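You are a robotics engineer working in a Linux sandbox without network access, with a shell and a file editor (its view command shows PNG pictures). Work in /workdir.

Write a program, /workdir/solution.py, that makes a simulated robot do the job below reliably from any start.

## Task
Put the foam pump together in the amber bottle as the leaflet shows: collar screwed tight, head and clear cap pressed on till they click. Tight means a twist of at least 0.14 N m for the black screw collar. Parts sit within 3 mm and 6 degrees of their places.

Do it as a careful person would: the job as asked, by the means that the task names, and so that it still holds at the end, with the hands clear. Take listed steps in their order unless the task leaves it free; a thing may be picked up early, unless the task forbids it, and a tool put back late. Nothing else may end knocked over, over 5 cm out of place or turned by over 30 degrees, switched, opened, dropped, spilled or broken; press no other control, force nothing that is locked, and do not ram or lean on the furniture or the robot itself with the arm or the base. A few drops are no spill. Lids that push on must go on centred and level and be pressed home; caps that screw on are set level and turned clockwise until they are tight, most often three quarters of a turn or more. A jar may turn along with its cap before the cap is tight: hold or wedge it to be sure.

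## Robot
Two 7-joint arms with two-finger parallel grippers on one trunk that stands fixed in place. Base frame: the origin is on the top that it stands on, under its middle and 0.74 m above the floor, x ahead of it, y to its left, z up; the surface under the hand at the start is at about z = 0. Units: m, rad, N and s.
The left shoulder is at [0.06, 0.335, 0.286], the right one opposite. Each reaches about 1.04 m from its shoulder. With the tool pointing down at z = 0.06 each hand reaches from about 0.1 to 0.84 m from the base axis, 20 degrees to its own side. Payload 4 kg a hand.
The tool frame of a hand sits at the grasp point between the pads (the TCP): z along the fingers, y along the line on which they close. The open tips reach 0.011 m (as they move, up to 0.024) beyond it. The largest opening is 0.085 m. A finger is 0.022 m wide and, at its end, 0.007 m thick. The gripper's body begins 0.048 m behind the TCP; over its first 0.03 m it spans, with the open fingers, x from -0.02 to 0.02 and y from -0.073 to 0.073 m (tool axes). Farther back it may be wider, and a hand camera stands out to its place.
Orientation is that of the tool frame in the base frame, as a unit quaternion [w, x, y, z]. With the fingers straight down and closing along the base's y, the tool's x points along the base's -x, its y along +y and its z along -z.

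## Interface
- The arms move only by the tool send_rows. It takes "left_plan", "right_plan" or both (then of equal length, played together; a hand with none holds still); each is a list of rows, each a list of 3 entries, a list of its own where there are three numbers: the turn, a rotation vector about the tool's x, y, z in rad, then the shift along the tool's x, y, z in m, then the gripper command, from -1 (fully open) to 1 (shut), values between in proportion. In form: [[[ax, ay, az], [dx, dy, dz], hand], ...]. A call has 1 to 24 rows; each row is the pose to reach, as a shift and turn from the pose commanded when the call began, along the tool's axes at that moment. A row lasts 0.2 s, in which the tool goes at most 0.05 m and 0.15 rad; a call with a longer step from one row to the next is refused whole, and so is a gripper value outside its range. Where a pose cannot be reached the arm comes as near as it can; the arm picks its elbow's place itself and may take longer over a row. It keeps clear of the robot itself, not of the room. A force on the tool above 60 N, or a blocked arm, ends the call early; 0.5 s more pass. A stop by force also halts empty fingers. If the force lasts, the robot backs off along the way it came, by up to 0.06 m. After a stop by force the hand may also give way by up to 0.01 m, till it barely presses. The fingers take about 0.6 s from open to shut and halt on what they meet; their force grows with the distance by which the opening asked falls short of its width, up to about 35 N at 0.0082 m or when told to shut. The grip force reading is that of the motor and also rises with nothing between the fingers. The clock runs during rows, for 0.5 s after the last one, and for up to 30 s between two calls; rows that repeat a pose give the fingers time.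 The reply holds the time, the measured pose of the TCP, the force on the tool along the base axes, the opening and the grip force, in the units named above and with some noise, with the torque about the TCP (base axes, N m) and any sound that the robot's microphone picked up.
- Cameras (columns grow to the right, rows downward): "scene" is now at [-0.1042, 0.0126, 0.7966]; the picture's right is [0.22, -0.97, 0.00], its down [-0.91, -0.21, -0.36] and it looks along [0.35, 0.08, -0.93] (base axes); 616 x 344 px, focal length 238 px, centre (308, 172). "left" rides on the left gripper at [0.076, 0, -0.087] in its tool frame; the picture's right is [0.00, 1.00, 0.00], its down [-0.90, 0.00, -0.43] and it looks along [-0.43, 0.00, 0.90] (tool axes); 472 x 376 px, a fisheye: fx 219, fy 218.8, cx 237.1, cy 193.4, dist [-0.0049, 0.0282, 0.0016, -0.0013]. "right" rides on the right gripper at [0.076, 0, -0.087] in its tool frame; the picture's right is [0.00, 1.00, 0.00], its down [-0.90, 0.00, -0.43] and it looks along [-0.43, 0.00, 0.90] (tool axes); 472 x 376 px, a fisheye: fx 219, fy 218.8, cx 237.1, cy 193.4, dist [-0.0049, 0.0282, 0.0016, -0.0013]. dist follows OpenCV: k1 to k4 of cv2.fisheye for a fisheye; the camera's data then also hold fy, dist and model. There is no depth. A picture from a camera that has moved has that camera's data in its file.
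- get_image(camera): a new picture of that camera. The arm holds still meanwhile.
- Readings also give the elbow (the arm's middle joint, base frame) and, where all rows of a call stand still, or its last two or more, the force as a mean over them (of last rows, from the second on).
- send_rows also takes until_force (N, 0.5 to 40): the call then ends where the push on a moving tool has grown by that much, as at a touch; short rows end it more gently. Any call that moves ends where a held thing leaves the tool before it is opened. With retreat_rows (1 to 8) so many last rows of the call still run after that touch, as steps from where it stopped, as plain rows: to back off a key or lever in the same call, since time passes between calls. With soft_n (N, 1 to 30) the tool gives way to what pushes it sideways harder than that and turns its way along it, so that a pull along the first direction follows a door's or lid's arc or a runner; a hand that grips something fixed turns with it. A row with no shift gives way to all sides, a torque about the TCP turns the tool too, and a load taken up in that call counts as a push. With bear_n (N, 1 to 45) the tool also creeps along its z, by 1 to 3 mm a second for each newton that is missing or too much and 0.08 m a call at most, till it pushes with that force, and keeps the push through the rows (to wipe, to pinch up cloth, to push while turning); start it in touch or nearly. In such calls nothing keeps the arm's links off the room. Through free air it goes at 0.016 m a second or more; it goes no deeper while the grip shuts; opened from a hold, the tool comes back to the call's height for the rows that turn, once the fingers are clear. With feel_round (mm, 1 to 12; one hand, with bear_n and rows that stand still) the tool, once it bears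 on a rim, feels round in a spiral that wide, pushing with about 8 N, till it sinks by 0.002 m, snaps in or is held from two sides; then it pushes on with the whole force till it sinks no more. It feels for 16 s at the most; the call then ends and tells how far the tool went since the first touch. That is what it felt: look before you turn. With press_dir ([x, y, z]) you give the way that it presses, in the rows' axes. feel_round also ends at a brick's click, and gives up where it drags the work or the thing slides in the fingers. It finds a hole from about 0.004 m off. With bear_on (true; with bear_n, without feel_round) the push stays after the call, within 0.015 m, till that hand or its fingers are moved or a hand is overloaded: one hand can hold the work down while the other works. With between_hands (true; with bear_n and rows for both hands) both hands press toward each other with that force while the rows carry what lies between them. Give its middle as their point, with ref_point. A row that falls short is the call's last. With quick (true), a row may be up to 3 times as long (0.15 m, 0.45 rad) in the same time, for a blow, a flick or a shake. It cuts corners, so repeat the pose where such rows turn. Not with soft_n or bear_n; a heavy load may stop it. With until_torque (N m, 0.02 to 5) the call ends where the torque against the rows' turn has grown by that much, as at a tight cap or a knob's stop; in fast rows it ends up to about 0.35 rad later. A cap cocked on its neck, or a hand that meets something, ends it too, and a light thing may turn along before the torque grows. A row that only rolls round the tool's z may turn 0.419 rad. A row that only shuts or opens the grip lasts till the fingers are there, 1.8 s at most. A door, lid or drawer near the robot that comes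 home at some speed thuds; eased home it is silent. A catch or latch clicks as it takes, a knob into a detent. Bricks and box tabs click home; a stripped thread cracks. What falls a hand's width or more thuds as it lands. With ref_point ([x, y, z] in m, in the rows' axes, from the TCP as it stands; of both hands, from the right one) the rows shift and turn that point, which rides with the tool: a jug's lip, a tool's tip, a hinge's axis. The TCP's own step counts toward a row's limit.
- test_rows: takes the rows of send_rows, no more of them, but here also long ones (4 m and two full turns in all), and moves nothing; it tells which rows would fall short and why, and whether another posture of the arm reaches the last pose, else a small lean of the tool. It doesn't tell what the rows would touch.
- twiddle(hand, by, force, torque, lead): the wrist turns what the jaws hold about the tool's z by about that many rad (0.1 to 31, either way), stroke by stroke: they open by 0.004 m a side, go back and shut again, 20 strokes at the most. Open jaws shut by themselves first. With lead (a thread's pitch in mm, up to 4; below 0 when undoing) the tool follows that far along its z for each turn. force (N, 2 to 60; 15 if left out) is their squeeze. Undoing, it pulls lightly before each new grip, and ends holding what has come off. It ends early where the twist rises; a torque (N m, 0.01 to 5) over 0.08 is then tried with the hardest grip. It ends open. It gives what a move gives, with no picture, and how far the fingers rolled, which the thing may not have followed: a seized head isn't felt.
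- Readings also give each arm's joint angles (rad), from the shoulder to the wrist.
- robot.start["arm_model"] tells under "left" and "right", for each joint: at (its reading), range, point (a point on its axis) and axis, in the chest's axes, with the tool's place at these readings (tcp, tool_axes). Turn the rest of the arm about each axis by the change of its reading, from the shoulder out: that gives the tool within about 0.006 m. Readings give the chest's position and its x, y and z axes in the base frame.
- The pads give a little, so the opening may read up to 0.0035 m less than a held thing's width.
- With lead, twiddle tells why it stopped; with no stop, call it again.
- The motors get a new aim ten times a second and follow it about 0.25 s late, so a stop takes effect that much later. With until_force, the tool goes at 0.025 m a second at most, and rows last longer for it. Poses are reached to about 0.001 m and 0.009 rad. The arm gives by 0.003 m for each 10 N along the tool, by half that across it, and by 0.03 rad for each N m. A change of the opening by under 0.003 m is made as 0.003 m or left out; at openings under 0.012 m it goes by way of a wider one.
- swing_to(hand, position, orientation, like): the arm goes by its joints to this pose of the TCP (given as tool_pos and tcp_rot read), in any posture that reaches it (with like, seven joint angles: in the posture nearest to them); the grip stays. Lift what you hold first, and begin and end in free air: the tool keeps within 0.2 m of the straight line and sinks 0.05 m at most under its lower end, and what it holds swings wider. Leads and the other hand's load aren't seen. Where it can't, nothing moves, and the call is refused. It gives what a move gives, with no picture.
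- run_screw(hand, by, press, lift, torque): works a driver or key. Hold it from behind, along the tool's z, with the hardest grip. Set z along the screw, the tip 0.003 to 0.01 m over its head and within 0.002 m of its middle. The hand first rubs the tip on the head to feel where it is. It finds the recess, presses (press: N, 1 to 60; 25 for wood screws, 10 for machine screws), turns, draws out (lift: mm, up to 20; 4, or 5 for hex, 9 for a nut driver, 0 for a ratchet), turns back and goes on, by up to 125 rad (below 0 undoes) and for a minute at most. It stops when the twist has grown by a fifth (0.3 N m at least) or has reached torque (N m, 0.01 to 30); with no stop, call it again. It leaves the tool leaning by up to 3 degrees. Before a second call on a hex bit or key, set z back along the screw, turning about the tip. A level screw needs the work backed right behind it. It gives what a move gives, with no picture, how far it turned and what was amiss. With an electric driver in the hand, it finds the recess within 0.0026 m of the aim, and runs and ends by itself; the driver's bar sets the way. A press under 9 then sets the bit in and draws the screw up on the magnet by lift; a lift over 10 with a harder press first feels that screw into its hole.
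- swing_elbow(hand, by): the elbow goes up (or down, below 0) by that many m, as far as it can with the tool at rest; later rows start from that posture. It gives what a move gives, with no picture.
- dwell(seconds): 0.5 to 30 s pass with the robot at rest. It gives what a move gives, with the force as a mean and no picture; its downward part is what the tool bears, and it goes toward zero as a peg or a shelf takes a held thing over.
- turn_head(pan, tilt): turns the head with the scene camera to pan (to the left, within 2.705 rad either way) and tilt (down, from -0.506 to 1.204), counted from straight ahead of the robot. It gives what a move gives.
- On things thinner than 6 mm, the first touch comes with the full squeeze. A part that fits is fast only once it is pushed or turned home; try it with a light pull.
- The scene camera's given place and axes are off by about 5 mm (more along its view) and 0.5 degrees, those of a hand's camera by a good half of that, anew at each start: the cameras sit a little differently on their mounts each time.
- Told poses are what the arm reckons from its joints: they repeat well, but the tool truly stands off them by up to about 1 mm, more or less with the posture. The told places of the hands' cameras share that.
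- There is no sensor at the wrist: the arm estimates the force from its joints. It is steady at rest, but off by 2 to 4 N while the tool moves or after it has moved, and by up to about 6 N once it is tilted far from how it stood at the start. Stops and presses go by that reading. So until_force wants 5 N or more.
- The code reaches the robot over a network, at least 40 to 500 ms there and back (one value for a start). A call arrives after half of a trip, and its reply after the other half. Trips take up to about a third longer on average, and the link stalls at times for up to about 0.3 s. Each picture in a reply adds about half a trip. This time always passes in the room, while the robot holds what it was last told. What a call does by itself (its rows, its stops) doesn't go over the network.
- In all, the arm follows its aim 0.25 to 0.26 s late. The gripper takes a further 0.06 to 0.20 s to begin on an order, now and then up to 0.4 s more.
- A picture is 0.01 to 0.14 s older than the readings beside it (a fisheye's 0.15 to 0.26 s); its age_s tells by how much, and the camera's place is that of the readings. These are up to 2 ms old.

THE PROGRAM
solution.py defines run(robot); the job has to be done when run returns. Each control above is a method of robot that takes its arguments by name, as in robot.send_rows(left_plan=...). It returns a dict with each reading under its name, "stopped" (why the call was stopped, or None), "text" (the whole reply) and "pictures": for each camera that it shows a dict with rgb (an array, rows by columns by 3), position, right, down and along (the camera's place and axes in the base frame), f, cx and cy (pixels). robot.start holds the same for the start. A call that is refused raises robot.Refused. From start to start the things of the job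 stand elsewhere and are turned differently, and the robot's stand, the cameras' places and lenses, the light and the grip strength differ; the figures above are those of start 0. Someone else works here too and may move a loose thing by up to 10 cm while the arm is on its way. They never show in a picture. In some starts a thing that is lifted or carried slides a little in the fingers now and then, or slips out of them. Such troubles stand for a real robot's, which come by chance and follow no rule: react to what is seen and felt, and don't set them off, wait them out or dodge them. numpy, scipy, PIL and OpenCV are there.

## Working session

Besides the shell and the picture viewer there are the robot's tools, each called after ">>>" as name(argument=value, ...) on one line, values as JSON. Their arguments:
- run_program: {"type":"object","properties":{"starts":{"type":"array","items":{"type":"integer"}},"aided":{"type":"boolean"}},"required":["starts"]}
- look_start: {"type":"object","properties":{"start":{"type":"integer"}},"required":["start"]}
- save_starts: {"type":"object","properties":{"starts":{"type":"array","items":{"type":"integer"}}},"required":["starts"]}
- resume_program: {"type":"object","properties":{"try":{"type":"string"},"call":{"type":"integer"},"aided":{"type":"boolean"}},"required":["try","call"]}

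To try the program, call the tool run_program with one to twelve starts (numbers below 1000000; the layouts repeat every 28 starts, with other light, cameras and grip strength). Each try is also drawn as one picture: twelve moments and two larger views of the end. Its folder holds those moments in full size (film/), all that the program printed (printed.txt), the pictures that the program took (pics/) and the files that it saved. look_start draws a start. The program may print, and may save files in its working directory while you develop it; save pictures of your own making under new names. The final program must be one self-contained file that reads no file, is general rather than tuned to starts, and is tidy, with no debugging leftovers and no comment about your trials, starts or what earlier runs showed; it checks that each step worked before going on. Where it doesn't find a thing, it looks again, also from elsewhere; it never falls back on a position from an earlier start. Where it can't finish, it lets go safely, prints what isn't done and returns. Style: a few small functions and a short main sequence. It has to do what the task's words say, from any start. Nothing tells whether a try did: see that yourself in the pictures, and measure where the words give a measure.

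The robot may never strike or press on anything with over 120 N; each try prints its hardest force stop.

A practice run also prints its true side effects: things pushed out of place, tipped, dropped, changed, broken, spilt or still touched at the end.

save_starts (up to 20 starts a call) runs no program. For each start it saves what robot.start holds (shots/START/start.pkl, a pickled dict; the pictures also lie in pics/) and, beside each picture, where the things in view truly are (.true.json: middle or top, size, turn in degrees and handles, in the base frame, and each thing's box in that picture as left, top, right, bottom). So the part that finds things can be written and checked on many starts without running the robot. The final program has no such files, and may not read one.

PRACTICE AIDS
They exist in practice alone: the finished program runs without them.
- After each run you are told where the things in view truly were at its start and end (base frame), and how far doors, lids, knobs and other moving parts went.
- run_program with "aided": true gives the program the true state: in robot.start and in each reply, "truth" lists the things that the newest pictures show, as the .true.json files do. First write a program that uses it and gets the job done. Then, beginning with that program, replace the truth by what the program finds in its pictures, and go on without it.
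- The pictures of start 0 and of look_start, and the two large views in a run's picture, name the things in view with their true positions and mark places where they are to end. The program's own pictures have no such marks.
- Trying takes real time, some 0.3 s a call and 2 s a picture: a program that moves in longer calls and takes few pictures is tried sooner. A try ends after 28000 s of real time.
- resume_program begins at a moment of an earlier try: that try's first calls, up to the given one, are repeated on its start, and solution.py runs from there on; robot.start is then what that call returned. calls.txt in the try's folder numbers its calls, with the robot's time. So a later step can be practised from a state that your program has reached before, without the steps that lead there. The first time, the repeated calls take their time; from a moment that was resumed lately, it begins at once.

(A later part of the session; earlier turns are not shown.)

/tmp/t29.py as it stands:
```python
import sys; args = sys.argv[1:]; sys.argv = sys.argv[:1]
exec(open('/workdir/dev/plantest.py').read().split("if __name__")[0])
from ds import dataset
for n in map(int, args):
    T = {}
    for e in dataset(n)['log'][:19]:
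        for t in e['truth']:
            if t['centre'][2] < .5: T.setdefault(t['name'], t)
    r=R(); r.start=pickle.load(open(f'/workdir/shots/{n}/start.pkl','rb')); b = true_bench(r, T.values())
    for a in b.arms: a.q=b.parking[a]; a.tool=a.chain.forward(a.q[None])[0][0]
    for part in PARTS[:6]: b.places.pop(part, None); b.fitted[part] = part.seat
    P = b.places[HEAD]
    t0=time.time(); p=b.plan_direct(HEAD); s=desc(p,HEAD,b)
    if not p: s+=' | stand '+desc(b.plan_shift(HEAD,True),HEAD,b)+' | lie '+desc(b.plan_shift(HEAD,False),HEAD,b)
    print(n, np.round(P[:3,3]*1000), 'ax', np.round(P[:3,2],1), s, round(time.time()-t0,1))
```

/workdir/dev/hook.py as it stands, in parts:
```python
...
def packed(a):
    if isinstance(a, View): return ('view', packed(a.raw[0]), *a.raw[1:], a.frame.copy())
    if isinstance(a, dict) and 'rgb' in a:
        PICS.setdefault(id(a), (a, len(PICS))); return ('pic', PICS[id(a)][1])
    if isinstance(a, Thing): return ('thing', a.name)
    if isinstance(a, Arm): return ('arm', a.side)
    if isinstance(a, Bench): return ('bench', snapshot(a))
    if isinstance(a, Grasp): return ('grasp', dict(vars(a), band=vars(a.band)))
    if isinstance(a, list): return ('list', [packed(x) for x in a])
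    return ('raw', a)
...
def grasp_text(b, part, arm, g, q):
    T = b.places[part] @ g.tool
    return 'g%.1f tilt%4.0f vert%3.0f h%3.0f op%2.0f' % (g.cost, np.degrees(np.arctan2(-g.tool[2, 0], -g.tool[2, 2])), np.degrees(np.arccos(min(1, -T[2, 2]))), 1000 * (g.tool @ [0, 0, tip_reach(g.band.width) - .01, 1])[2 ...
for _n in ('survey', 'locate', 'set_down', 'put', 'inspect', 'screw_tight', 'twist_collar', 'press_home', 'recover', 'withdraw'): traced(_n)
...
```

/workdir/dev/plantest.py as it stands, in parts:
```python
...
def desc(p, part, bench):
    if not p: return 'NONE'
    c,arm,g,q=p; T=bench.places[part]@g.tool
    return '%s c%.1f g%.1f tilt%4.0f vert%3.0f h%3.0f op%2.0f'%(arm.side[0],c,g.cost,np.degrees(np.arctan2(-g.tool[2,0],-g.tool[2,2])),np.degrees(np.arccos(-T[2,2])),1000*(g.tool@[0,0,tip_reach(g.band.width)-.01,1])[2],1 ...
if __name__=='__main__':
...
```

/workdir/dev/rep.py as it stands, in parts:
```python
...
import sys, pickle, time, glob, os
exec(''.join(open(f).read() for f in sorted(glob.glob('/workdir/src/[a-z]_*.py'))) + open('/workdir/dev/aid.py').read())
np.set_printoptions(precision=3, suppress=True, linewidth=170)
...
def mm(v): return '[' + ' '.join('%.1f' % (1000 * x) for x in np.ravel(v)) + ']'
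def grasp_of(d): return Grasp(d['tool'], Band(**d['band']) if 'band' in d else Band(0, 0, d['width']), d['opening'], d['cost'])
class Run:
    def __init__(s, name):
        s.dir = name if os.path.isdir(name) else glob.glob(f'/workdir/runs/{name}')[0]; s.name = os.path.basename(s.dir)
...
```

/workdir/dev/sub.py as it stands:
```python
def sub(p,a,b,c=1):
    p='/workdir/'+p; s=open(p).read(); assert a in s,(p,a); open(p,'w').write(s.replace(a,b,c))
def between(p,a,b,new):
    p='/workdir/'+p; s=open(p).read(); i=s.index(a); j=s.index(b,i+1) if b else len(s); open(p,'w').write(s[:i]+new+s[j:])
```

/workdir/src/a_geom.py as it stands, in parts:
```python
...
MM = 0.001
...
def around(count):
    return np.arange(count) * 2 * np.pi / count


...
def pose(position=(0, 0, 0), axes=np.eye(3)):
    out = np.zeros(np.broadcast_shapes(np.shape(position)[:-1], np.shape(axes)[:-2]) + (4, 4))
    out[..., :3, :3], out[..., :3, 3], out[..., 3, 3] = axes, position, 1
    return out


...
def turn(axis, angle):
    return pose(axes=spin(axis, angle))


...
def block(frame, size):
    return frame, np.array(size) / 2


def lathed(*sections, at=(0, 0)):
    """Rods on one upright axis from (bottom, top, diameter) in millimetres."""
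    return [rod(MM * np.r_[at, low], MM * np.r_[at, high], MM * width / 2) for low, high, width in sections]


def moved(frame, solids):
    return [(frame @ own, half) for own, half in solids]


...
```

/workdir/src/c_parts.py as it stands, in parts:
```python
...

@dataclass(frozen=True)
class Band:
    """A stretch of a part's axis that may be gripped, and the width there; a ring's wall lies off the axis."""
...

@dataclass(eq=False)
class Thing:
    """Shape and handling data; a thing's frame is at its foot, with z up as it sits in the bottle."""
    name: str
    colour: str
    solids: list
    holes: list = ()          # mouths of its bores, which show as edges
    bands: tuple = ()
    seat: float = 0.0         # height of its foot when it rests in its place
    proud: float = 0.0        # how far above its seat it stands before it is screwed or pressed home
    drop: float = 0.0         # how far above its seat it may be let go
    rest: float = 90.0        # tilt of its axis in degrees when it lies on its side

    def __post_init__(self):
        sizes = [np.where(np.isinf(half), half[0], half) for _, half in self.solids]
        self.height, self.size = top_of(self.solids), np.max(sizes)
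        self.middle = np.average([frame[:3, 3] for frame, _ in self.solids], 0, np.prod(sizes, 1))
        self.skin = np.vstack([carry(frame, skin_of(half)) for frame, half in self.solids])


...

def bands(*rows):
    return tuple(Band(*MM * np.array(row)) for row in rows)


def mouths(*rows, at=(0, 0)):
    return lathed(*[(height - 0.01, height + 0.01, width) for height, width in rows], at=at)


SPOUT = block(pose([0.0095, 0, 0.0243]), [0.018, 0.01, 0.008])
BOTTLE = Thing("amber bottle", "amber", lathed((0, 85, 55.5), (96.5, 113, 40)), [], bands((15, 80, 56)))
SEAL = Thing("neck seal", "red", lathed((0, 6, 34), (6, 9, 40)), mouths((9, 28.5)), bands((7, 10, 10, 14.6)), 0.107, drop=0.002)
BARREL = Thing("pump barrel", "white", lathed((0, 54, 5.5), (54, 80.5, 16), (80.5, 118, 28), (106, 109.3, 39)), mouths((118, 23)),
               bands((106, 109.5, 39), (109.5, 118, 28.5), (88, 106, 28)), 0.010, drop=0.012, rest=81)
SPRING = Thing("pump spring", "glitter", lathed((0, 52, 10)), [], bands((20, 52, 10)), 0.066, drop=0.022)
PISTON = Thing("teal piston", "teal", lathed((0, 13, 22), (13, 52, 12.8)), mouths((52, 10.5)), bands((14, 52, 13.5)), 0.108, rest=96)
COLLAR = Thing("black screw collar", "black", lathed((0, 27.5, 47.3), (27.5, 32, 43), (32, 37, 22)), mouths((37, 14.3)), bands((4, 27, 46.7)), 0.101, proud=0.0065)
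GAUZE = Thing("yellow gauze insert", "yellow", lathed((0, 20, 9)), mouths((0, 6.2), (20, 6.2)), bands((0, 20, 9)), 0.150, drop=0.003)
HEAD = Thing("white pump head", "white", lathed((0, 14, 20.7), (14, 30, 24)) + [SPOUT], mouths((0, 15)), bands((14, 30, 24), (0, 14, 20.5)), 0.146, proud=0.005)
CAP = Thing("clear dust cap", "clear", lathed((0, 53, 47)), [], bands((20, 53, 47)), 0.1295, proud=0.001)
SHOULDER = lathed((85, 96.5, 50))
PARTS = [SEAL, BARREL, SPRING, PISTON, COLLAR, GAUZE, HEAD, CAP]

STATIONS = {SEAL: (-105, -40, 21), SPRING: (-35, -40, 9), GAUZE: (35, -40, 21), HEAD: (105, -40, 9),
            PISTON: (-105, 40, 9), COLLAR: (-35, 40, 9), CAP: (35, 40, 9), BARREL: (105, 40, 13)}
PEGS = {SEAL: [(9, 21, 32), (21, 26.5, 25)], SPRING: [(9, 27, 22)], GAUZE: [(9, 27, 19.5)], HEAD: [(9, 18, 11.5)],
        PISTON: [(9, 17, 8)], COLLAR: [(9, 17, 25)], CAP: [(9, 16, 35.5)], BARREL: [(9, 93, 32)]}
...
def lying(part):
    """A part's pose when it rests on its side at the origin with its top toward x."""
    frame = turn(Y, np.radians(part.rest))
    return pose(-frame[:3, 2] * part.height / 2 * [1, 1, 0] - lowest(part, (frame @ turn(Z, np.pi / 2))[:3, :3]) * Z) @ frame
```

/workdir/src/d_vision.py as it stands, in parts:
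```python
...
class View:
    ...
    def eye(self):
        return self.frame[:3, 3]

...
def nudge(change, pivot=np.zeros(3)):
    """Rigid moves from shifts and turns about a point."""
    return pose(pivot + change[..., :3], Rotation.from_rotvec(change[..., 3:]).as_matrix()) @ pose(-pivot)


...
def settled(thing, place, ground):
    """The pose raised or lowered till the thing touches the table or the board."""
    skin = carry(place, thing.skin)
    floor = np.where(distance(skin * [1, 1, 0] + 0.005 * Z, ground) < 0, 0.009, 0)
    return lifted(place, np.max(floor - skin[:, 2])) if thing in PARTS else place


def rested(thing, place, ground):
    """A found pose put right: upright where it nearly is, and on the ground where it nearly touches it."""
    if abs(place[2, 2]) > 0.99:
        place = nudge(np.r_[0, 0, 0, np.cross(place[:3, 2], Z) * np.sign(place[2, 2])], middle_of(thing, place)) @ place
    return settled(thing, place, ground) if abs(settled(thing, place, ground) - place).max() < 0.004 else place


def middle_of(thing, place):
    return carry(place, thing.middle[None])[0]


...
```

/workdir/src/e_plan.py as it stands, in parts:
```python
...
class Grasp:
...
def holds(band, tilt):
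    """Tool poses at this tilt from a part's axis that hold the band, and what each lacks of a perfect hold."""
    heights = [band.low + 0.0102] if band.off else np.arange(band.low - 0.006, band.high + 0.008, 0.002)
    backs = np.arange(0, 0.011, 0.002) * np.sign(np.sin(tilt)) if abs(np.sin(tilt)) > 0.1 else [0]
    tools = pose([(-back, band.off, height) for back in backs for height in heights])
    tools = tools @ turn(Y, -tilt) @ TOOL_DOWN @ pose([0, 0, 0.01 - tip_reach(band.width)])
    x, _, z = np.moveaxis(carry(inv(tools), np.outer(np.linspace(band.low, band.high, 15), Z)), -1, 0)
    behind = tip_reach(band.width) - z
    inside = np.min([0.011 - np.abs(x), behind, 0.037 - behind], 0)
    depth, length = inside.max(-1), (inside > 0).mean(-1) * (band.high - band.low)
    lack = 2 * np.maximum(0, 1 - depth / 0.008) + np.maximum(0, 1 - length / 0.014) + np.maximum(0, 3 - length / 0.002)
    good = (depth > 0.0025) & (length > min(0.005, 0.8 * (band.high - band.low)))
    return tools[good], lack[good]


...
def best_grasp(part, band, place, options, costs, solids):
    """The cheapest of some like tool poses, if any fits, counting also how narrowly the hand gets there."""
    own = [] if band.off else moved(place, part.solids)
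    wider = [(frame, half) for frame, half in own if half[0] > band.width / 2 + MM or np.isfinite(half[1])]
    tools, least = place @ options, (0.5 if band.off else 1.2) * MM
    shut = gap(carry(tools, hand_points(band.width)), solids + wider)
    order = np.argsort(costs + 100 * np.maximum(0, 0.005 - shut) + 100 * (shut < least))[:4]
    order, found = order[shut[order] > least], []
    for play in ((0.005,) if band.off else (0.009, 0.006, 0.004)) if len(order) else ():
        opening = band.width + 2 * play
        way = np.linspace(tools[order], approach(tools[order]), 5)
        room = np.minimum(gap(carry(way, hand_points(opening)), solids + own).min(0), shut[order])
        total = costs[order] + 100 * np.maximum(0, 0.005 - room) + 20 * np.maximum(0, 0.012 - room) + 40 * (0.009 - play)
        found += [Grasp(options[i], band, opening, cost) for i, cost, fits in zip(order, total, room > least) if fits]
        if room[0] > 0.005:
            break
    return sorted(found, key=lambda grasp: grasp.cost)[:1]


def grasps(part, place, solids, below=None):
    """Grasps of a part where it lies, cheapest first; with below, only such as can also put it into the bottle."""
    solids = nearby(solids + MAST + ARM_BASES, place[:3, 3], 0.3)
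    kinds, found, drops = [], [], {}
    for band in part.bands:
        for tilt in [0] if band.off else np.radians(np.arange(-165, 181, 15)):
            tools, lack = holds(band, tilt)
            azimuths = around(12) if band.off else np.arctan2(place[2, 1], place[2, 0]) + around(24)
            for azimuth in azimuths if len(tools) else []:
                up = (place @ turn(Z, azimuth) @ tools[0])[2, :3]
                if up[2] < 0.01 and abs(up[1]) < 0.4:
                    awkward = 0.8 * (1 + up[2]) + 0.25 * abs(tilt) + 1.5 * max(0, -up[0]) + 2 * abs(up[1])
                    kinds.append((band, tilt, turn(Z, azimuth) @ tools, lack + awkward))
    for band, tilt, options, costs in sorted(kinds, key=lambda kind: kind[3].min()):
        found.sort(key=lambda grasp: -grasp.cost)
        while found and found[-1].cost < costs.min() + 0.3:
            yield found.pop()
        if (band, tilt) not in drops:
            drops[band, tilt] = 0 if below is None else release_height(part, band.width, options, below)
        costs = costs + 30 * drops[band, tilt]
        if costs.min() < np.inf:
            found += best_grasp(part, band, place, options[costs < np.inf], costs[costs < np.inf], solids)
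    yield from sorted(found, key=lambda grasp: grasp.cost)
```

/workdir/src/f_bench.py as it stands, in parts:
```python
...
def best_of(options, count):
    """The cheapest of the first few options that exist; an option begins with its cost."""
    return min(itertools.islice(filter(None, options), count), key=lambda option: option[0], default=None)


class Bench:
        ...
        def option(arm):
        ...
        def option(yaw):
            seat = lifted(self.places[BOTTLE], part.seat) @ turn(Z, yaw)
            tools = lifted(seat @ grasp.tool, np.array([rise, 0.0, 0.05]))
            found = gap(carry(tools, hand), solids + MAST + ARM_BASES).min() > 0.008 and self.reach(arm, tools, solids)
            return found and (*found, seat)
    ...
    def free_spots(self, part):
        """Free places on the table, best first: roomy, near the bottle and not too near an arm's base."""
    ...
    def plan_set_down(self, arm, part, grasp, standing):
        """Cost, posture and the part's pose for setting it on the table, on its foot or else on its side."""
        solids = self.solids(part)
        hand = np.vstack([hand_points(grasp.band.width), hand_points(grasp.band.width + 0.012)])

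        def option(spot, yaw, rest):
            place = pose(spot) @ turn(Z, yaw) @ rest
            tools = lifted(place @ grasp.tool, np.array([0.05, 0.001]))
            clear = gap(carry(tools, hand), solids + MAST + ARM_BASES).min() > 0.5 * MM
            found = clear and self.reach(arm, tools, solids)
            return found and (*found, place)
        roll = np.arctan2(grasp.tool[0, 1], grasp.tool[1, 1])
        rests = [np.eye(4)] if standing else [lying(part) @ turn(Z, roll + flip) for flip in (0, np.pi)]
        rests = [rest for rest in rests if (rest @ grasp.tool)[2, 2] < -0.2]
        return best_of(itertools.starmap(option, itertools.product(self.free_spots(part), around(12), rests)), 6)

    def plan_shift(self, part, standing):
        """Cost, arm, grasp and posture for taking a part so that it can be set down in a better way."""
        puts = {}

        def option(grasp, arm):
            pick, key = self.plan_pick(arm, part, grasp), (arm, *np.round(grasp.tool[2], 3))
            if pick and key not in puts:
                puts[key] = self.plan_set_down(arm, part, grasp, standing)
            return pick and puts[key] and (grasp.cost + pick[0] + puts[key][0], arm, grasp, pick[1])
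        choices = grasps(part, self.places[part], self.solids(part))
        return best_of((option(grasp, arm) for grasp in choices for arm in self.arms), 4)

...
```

```bash
cd /workdir && cp -r src /tmp/src_059 && python3 - <<'EOF'
import sys; sys.path.insert(0,'/workdir/dev')
from sub import *
# ---- bands
between('src/c_parts.py','@dataclass(frozen=True)\nclass Band','@dataclass(eq=False)\nclass Thing','''@dataclass(eq=False)
class Band:
    """A stretch of an axis in a part that may be gripped, the width there and by how much less the fingers are closed."""
    low: float
    high: float
    width: float
    squeeze: float
    frame: np.ndarray         # has that axis as its z
    azimuths: list            # round it, if not all will do


''')
between('src/c_parts.py','def bands(*rows)','def mouths','''def band(low, high, width, squeeze=3, frame=np.eye(4), azimuths=()):
    return Band(MM * low, MM * high, MM * width, MM * squeeze, frame, np.radians(azimuths))


''')
between('src/c_parts.py','SPOUT = block','SHOULDER =','''SPOUT = block(pose([0.0095, 0, 0.0243]), [0.018, 0.01, 0.008])
OVER_SPOUT = band(19, 29, 30.5, 9, pose(0.0033 * X), [side + turned for side in (90, -90) for turned in range(-30, 31, 10)])
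END_TO_END = band(-8, 8, 30, 4, pose(0.015 * Z) @ turn(X, np.pi / 2), [0, 180])
WALL = band(7, 10, 10, 1.7, azimuths=range(0, 360, 30))      # the finger inside the ring wedges in a harder or a skewed grip
BOTTLE = Thing("amber bottle", "amber", lathed((0, 85, 55.5), (96.5, 113, 40)))
SEAL = Thing("neck seal", "red", lathed((0, 6, 34), (6, 9, 40)), mouths((9, 28.5)), [WALL], 0.107, drop=0.002)
BARREL = Thing("pump barrel", "white", lathed((0, 54, 5.5), (54, 80.5, 16), (80.5, 118, 28), (106, 109.3, 39)), mouths((118, 23)),
               [band(106, 109.5, 39, 5), band(109.5, 118, 28.5), band(88, 106, 28)], 0.010, drop=0.012, rest=81)
SPRING = Thing("pump spring", "glitter", lathed((0, 52, 10)), [], [band(20, 52, 10)], 0.066, drop=0.022)
PISTON = Thing("teal piston", "teal", lathed((0, 13, 22), (13, 52, 12.8)), mouths((52, 10.5)), [band(14, 52, 13.5)], 0.108, rest=96)
COLLAR = Thing("black screw collar", "black", lathed((0, 27.5, 47.3), (27.5, 32, 43), (32, 37, 22)), mouths((37, 14.3)),
               [band(4, 27, 46.7, 7)], 0.101, proud=0.0065)
GAUZE = Thing("yellow gauze insert", "yellow", lathed((0, 20, 9)), mouths((0, 6.2), (20, 6.2)), [band(0, 20, 9)], 0.150, drop=0.003)
HEAD = Thing("white pump head", "white", lathed((0, 14, 20.7), (14, 30, 24)) + [SPOUT], mouths((0, 15)),
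             [band(14, 30, 24), band(0, 14, 20.5), OVER_SPOUT, END_TO_END], 0.146, proud=0.005)
CAP = Thing("clear dust cap", "clear", lathed((0, 53, 47)), [], [band(20, 53, 46.3)], 0.1295, proud=0.001)
''')
sub('src/c_parts.py','    bands: tuple = ()\n','    bands: list = ()\n')
# ---- grasps
sub('src/e_plan.py','''    heights = [band.low + 0.0102] if band.off else np.arange''','''    heights = [band.low + 0.0102] if band is WALL else np.arange''')
sub('src/e_plan.py','(-back, band.off, height)','(-back, 0.0146 * (band is WALL), height)')
sub('src/e_plan.py','''    own = [] if band.off else moved(place, part.solids)
    wider = [(frame, half) for frame, half in own if half[0] > band.width / 2 + MM or np.isfinite(half[1])]
    tools, least = place @ options, (0.5 if band.off else 1.2) * MM
''','''    own = [] if band is WALL else moved(place, part.solids)
    wider = [(frame, half) for frame, half in own if half[0] > band.width / 2 + MM or np.isfinite(half[1]) and not len(band.azimuths)]
    tools, least = place @ options, (0.5 if band is WALL else 1.2) * MM
''')
sub('src/e_plan.py','((0.005,) if band.off else','((0.005,) if band is WALL else')
sub('src/e_plan.py','for tilt in [0] if band.off else','for tilt in [0] if band is WALL else')
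sub('src/e_plan.py','''            azimuths = around(12) if band.off else np.arctan2(place[2, 1], place[2, 0]) + around(24)
            for azimuth in azimuths if len(tools) else []:
                up = (place @ turn(Z, azimuth) @ tools[0])[2, :3]
                if up[2] < 0.01 and abs(up[1]) < 0.4:
                    awkward = 0.8 * (1 + up[2]) + 0.25 * abs(tilt) + 1.5 * max(0, -up[0]) + 2 * abs(up[1])
                    kinds.append((band, tilt, turn(Z, azimuth) @ tools, lack + awkward))''','''            azimuths = band.azimuths if len(band.azimuths) else np.arctan2(place[2, 1], place[2, 0]) + around(24)
            for frame in band.frame @ turn(Z, azimuths) if len(tools) else []:
                up = (place @ frame @ tools[0])[2, :3]
                if up[2] < 0.01 and abs(up[1]) < 0.45:
                    awkward = 0.8 * (1 + up[2]) + 0.25 * abs(tilt) + 1.5 * max(0, -up[0]) + 2 * abs(up[1])
                    kinds.append((band, tilt, frame @ tools, lack + awkward))''')
sub('src/f_bench.py','''        def option(spot, yaw, rest):''','''        def option(spot, yaw):''')
between('src/f_bench.py','        roll = np.arctan2(grasp.tool[0, 1]','    def plan_shift','''        rest = np.eye(4) if standing else lying(part) @ turn(Z, -np.arctan2(grasp.tool[1, 2], grasp.tool[0, 2]))
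        if (rest @ grasp.tool)[2, 2] < -0.2:
            return best_of(itertools.starmap(option, itertools.product(self.free_spots(part), around(12))), 6)

''')
# ---- resting poses
between('src/d_vision.py','def rested(','def middle_of','''def rested(thing, place, ground):
    """A found pose put right: standing or lying flat where it nearly does, and on the ground where it nearly touches it."""
    for up, least in [(Z, 0.99), (-Z, 0.99)] + [([-0.4, side, 0], 0.93) for side in (-0.917, 0.917) if thing is HEAD]:
        if place[2, :3] @ up > least:
            place = nudge(np.r_[0, 0, 0, np.cross(place[:3, :3] @ up, Z)], middle_of(thing, place)) @ place
    return settled(thing, place, ground) if abs(settled(thing, place, ground) - place).max() < 0.004 else place


''')
# ---- dev
sub('dev/hook.py',"if isinstance(a, Grasp): return ('grasp', dict(vars(a), band=vars(a.band)))","if isinstance(a, Grasp): return ('grasp', dict(vars(a), band=dict(vars(a.band))))")
sub('dev/rep.py',"def grasp_of(d): return Grasp(d['tool'], Band(**d['band']) if 'band' in d else Band(0, 0, d['width']), d['opening'], d['cost'])",
"def grasp_of(d):\n    b = d.get('band') or dict(low=0, width=d['width'])\n    return Grasp(d['tool'], min((x for p in PARTS for x in p.bands), key=lambda x: abs(x.low - b['low']) + abs(x.width - b['width'])), d['opening'], d['cost'])")
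sub('dev/plantest.py',"return '%s c%.1f g%.1f tilt","return 'w%.0f ' % (1000 * g.band.width) + '%s c%.1f g%.1f tilt")
sub('dev/hook.py',"return 'g%.1f tilt%4.0f","return 'w%.1f ' % (1000 * g.band.width) + 'g%.1f tilt%4.0f")
EOF
grep -n "\.off\|bands(" src/*; sed -i "s/'w%.0f ' % (1000/'w%.1f ' % (1000/" dev/plantest.py; dev/par.sh /tmp/t29.py
```

```text
0 [ 111. -262.   30.] ax [ 0. -0. -1.] NONE | stand NONE | lie w20.5 l c5.5 g3.6 tilt-150 vert 30 h  0 op 4 7.3
1 [ 137. -169.   21.] ax [-1.   0.2  0. ] w20.5 l c2.5 g1.1 tilt -90 vert  0 h  0 op 9 1.1
2 [ 114. -242.   12.] ax [-1.  -0.1  0. ] NONE | stand NONE | lie w30.0 l c2.1 g0.8 tilt 120 vert 36 h 15 op 9 1.5
3 [  95. -249.   30.] ax [ 0. -0. -1.] NONE | stand NONE | lie w24.0 r c4.2 g2.6 tilt 120 vert 60 h  8 op 6 8.6
4 [ 383. -561.   30.] ax [ 0. -0. -1.] NONE | stand NONE | lie w24.0 r c2.7 g1.5 tilt 120 vert 60 h 14 op 9 18.0
5 [ 272. -426.   21.] ax [-0.8  0.5  0. ] w30.5 l c3.4 g2.0 tilt  75 vert 16 h 21 op 9 1.5
6 [  21. -192.   12.] ax [ 0.3 -1.   0. ] w20.5 l c3.0 g1.1 tilt  90 vert  0 h  0 op 9 1.1
7 [  14. -191.   12.] ax [ 0.9 -0.5  0. ] w20.5 l c3.4 g1.1 tilt  90 vert  0 h  0 op 9 1.4
8 [  50. -145.   21.] ax [1.  0.3 0. ] w20.5 l c1.9 g1.1 tilt  90 vert  0 h  0 op 9 0.8
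9 [ 349. -522.   21.] ax [0.8 0.6 0. ] w20.5 r c1.8 g1.1 tilt -90 vert  0 h  0 op 9 1.0
10 [ 379. -542.   30.] ax [ 0. -0. -1.] NONE | stand NONE | lie w24.0 r c3.5 g1.6 tilt 120 vert 60 h 14 op 6 17.4
11 [ 382. -506.   21.] ax [-0.9  0.4  0. ] w20.5 r c3.1 g2.3 tilt  90 vert 15 h  0 op 9 1.0
12 [ 438. -536.   12.] ax [-0.3 -1.   0. ] w20.5 r c1.7 g1.1 tilt  90 vert  0 h  0 op 9 0.9
13 [  64. -164.   15.] ax [-0.6 -0.8  0. ] w30.5 l c2.8 g1.5 tilt  90 vert  6 h 29 op 9 1.5
14 [  72. -155.   14.] ax [-0.8  0.6  0. ] w30.5 l c2.3 g1.3 tilt -90 vert  4 h 31 op 9 1.1
15 [ 331. -461.   21.] ax [ 1.  -0.2  0. ] w20.5 r c2.4 g1.2 tilt -90 vert  0 h  0 op 6 1.2
16 [225. -58.  22.] ax [-0.4  0.9  0. ] w20.5 r c2.4 g1.7 tilt -90 vert 15 h  0 op 9 1.5
17 [  73. -255.   12.] ax [-0.5  0.9  0. ] w30.5 l c4.9 g3.7 tilt -60 vert 31 h 23 op 9 0.7
18 [  99. -220.   20.] ax [-1.  -0.2  0. ] w24.0 l c4.6 g2.7 tilt-105 vert 21 h 20 op 9 1.3
19 [  61. -171.   12.] ax [-0.1  1.   0. ] w30.5 l c4.1 g2.7 tilt  90 vert 14 h 29 op 9 0.8
20 [  67. -195.   21.] ax [ 1.  -0.1  0. ] w30.5 l c2.2 g1.4 tilt  90 vert  4 h 23 op 9 1.1
21 [  70. -264.   12.] ax [-0.6  0.8  0. ] w30.5 l c4.0 g2.5 tilt  60 vert 31 h 25 op 4 1.1
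22 [ 144. -206.   22.] ax [-1.   0.1  0. ] w20.5 l c2.7 g1.1 tilt -90 vert  0 h  0 op 9 1.0
23 [ 119. -158.   21.] ax [ 1.  -0.3  0. ] w30.5 l c3.4 g1.7 tilt -90 vert  4 h 17 op 4 1.1
24 [  44. -251.   12.] ax [-0.6  0.8  0. ] w30.5 l c3.4 g1.9 tilt  60 vert 30 h 21 op 9 1.1
25 [174.  90.  12.] ax [ 0.1 -1.   0. ] w30.5 l c2.5 g1.8 tilt  60 vert 28 h 21 op 9 1.3
26 [ 100. -238.   21.] ax [-0.1  1.   0. ] w30.5 l c3.2 g1.8 tilt  60 vert 30 h 21 op 9 1.1
27 [  96. -237.   21.] ax [0.8 0.6 0. ] w30.5 l c3.1 g1.4 tilt -90 vert  4 h 19 op 9 1.0
```

```bash
cd /workdir; wc -l src/*; cat dev/build.sh
```

```text
  136 src/a_geom.py
  230 src/b_arm.py
  103 src/c_parts.py
  298 src/d_vision.py
   81 src/e_plan.py
  236 src/f_bench.py
  209 src/g_watch.py
  232 src/h_task.py
 1525 total
#!/bin/bash
# usage: dev/build.sh [extra files appended]
cd /workdir && cat src/[a-z]_*.py "$@" > solution.py
```

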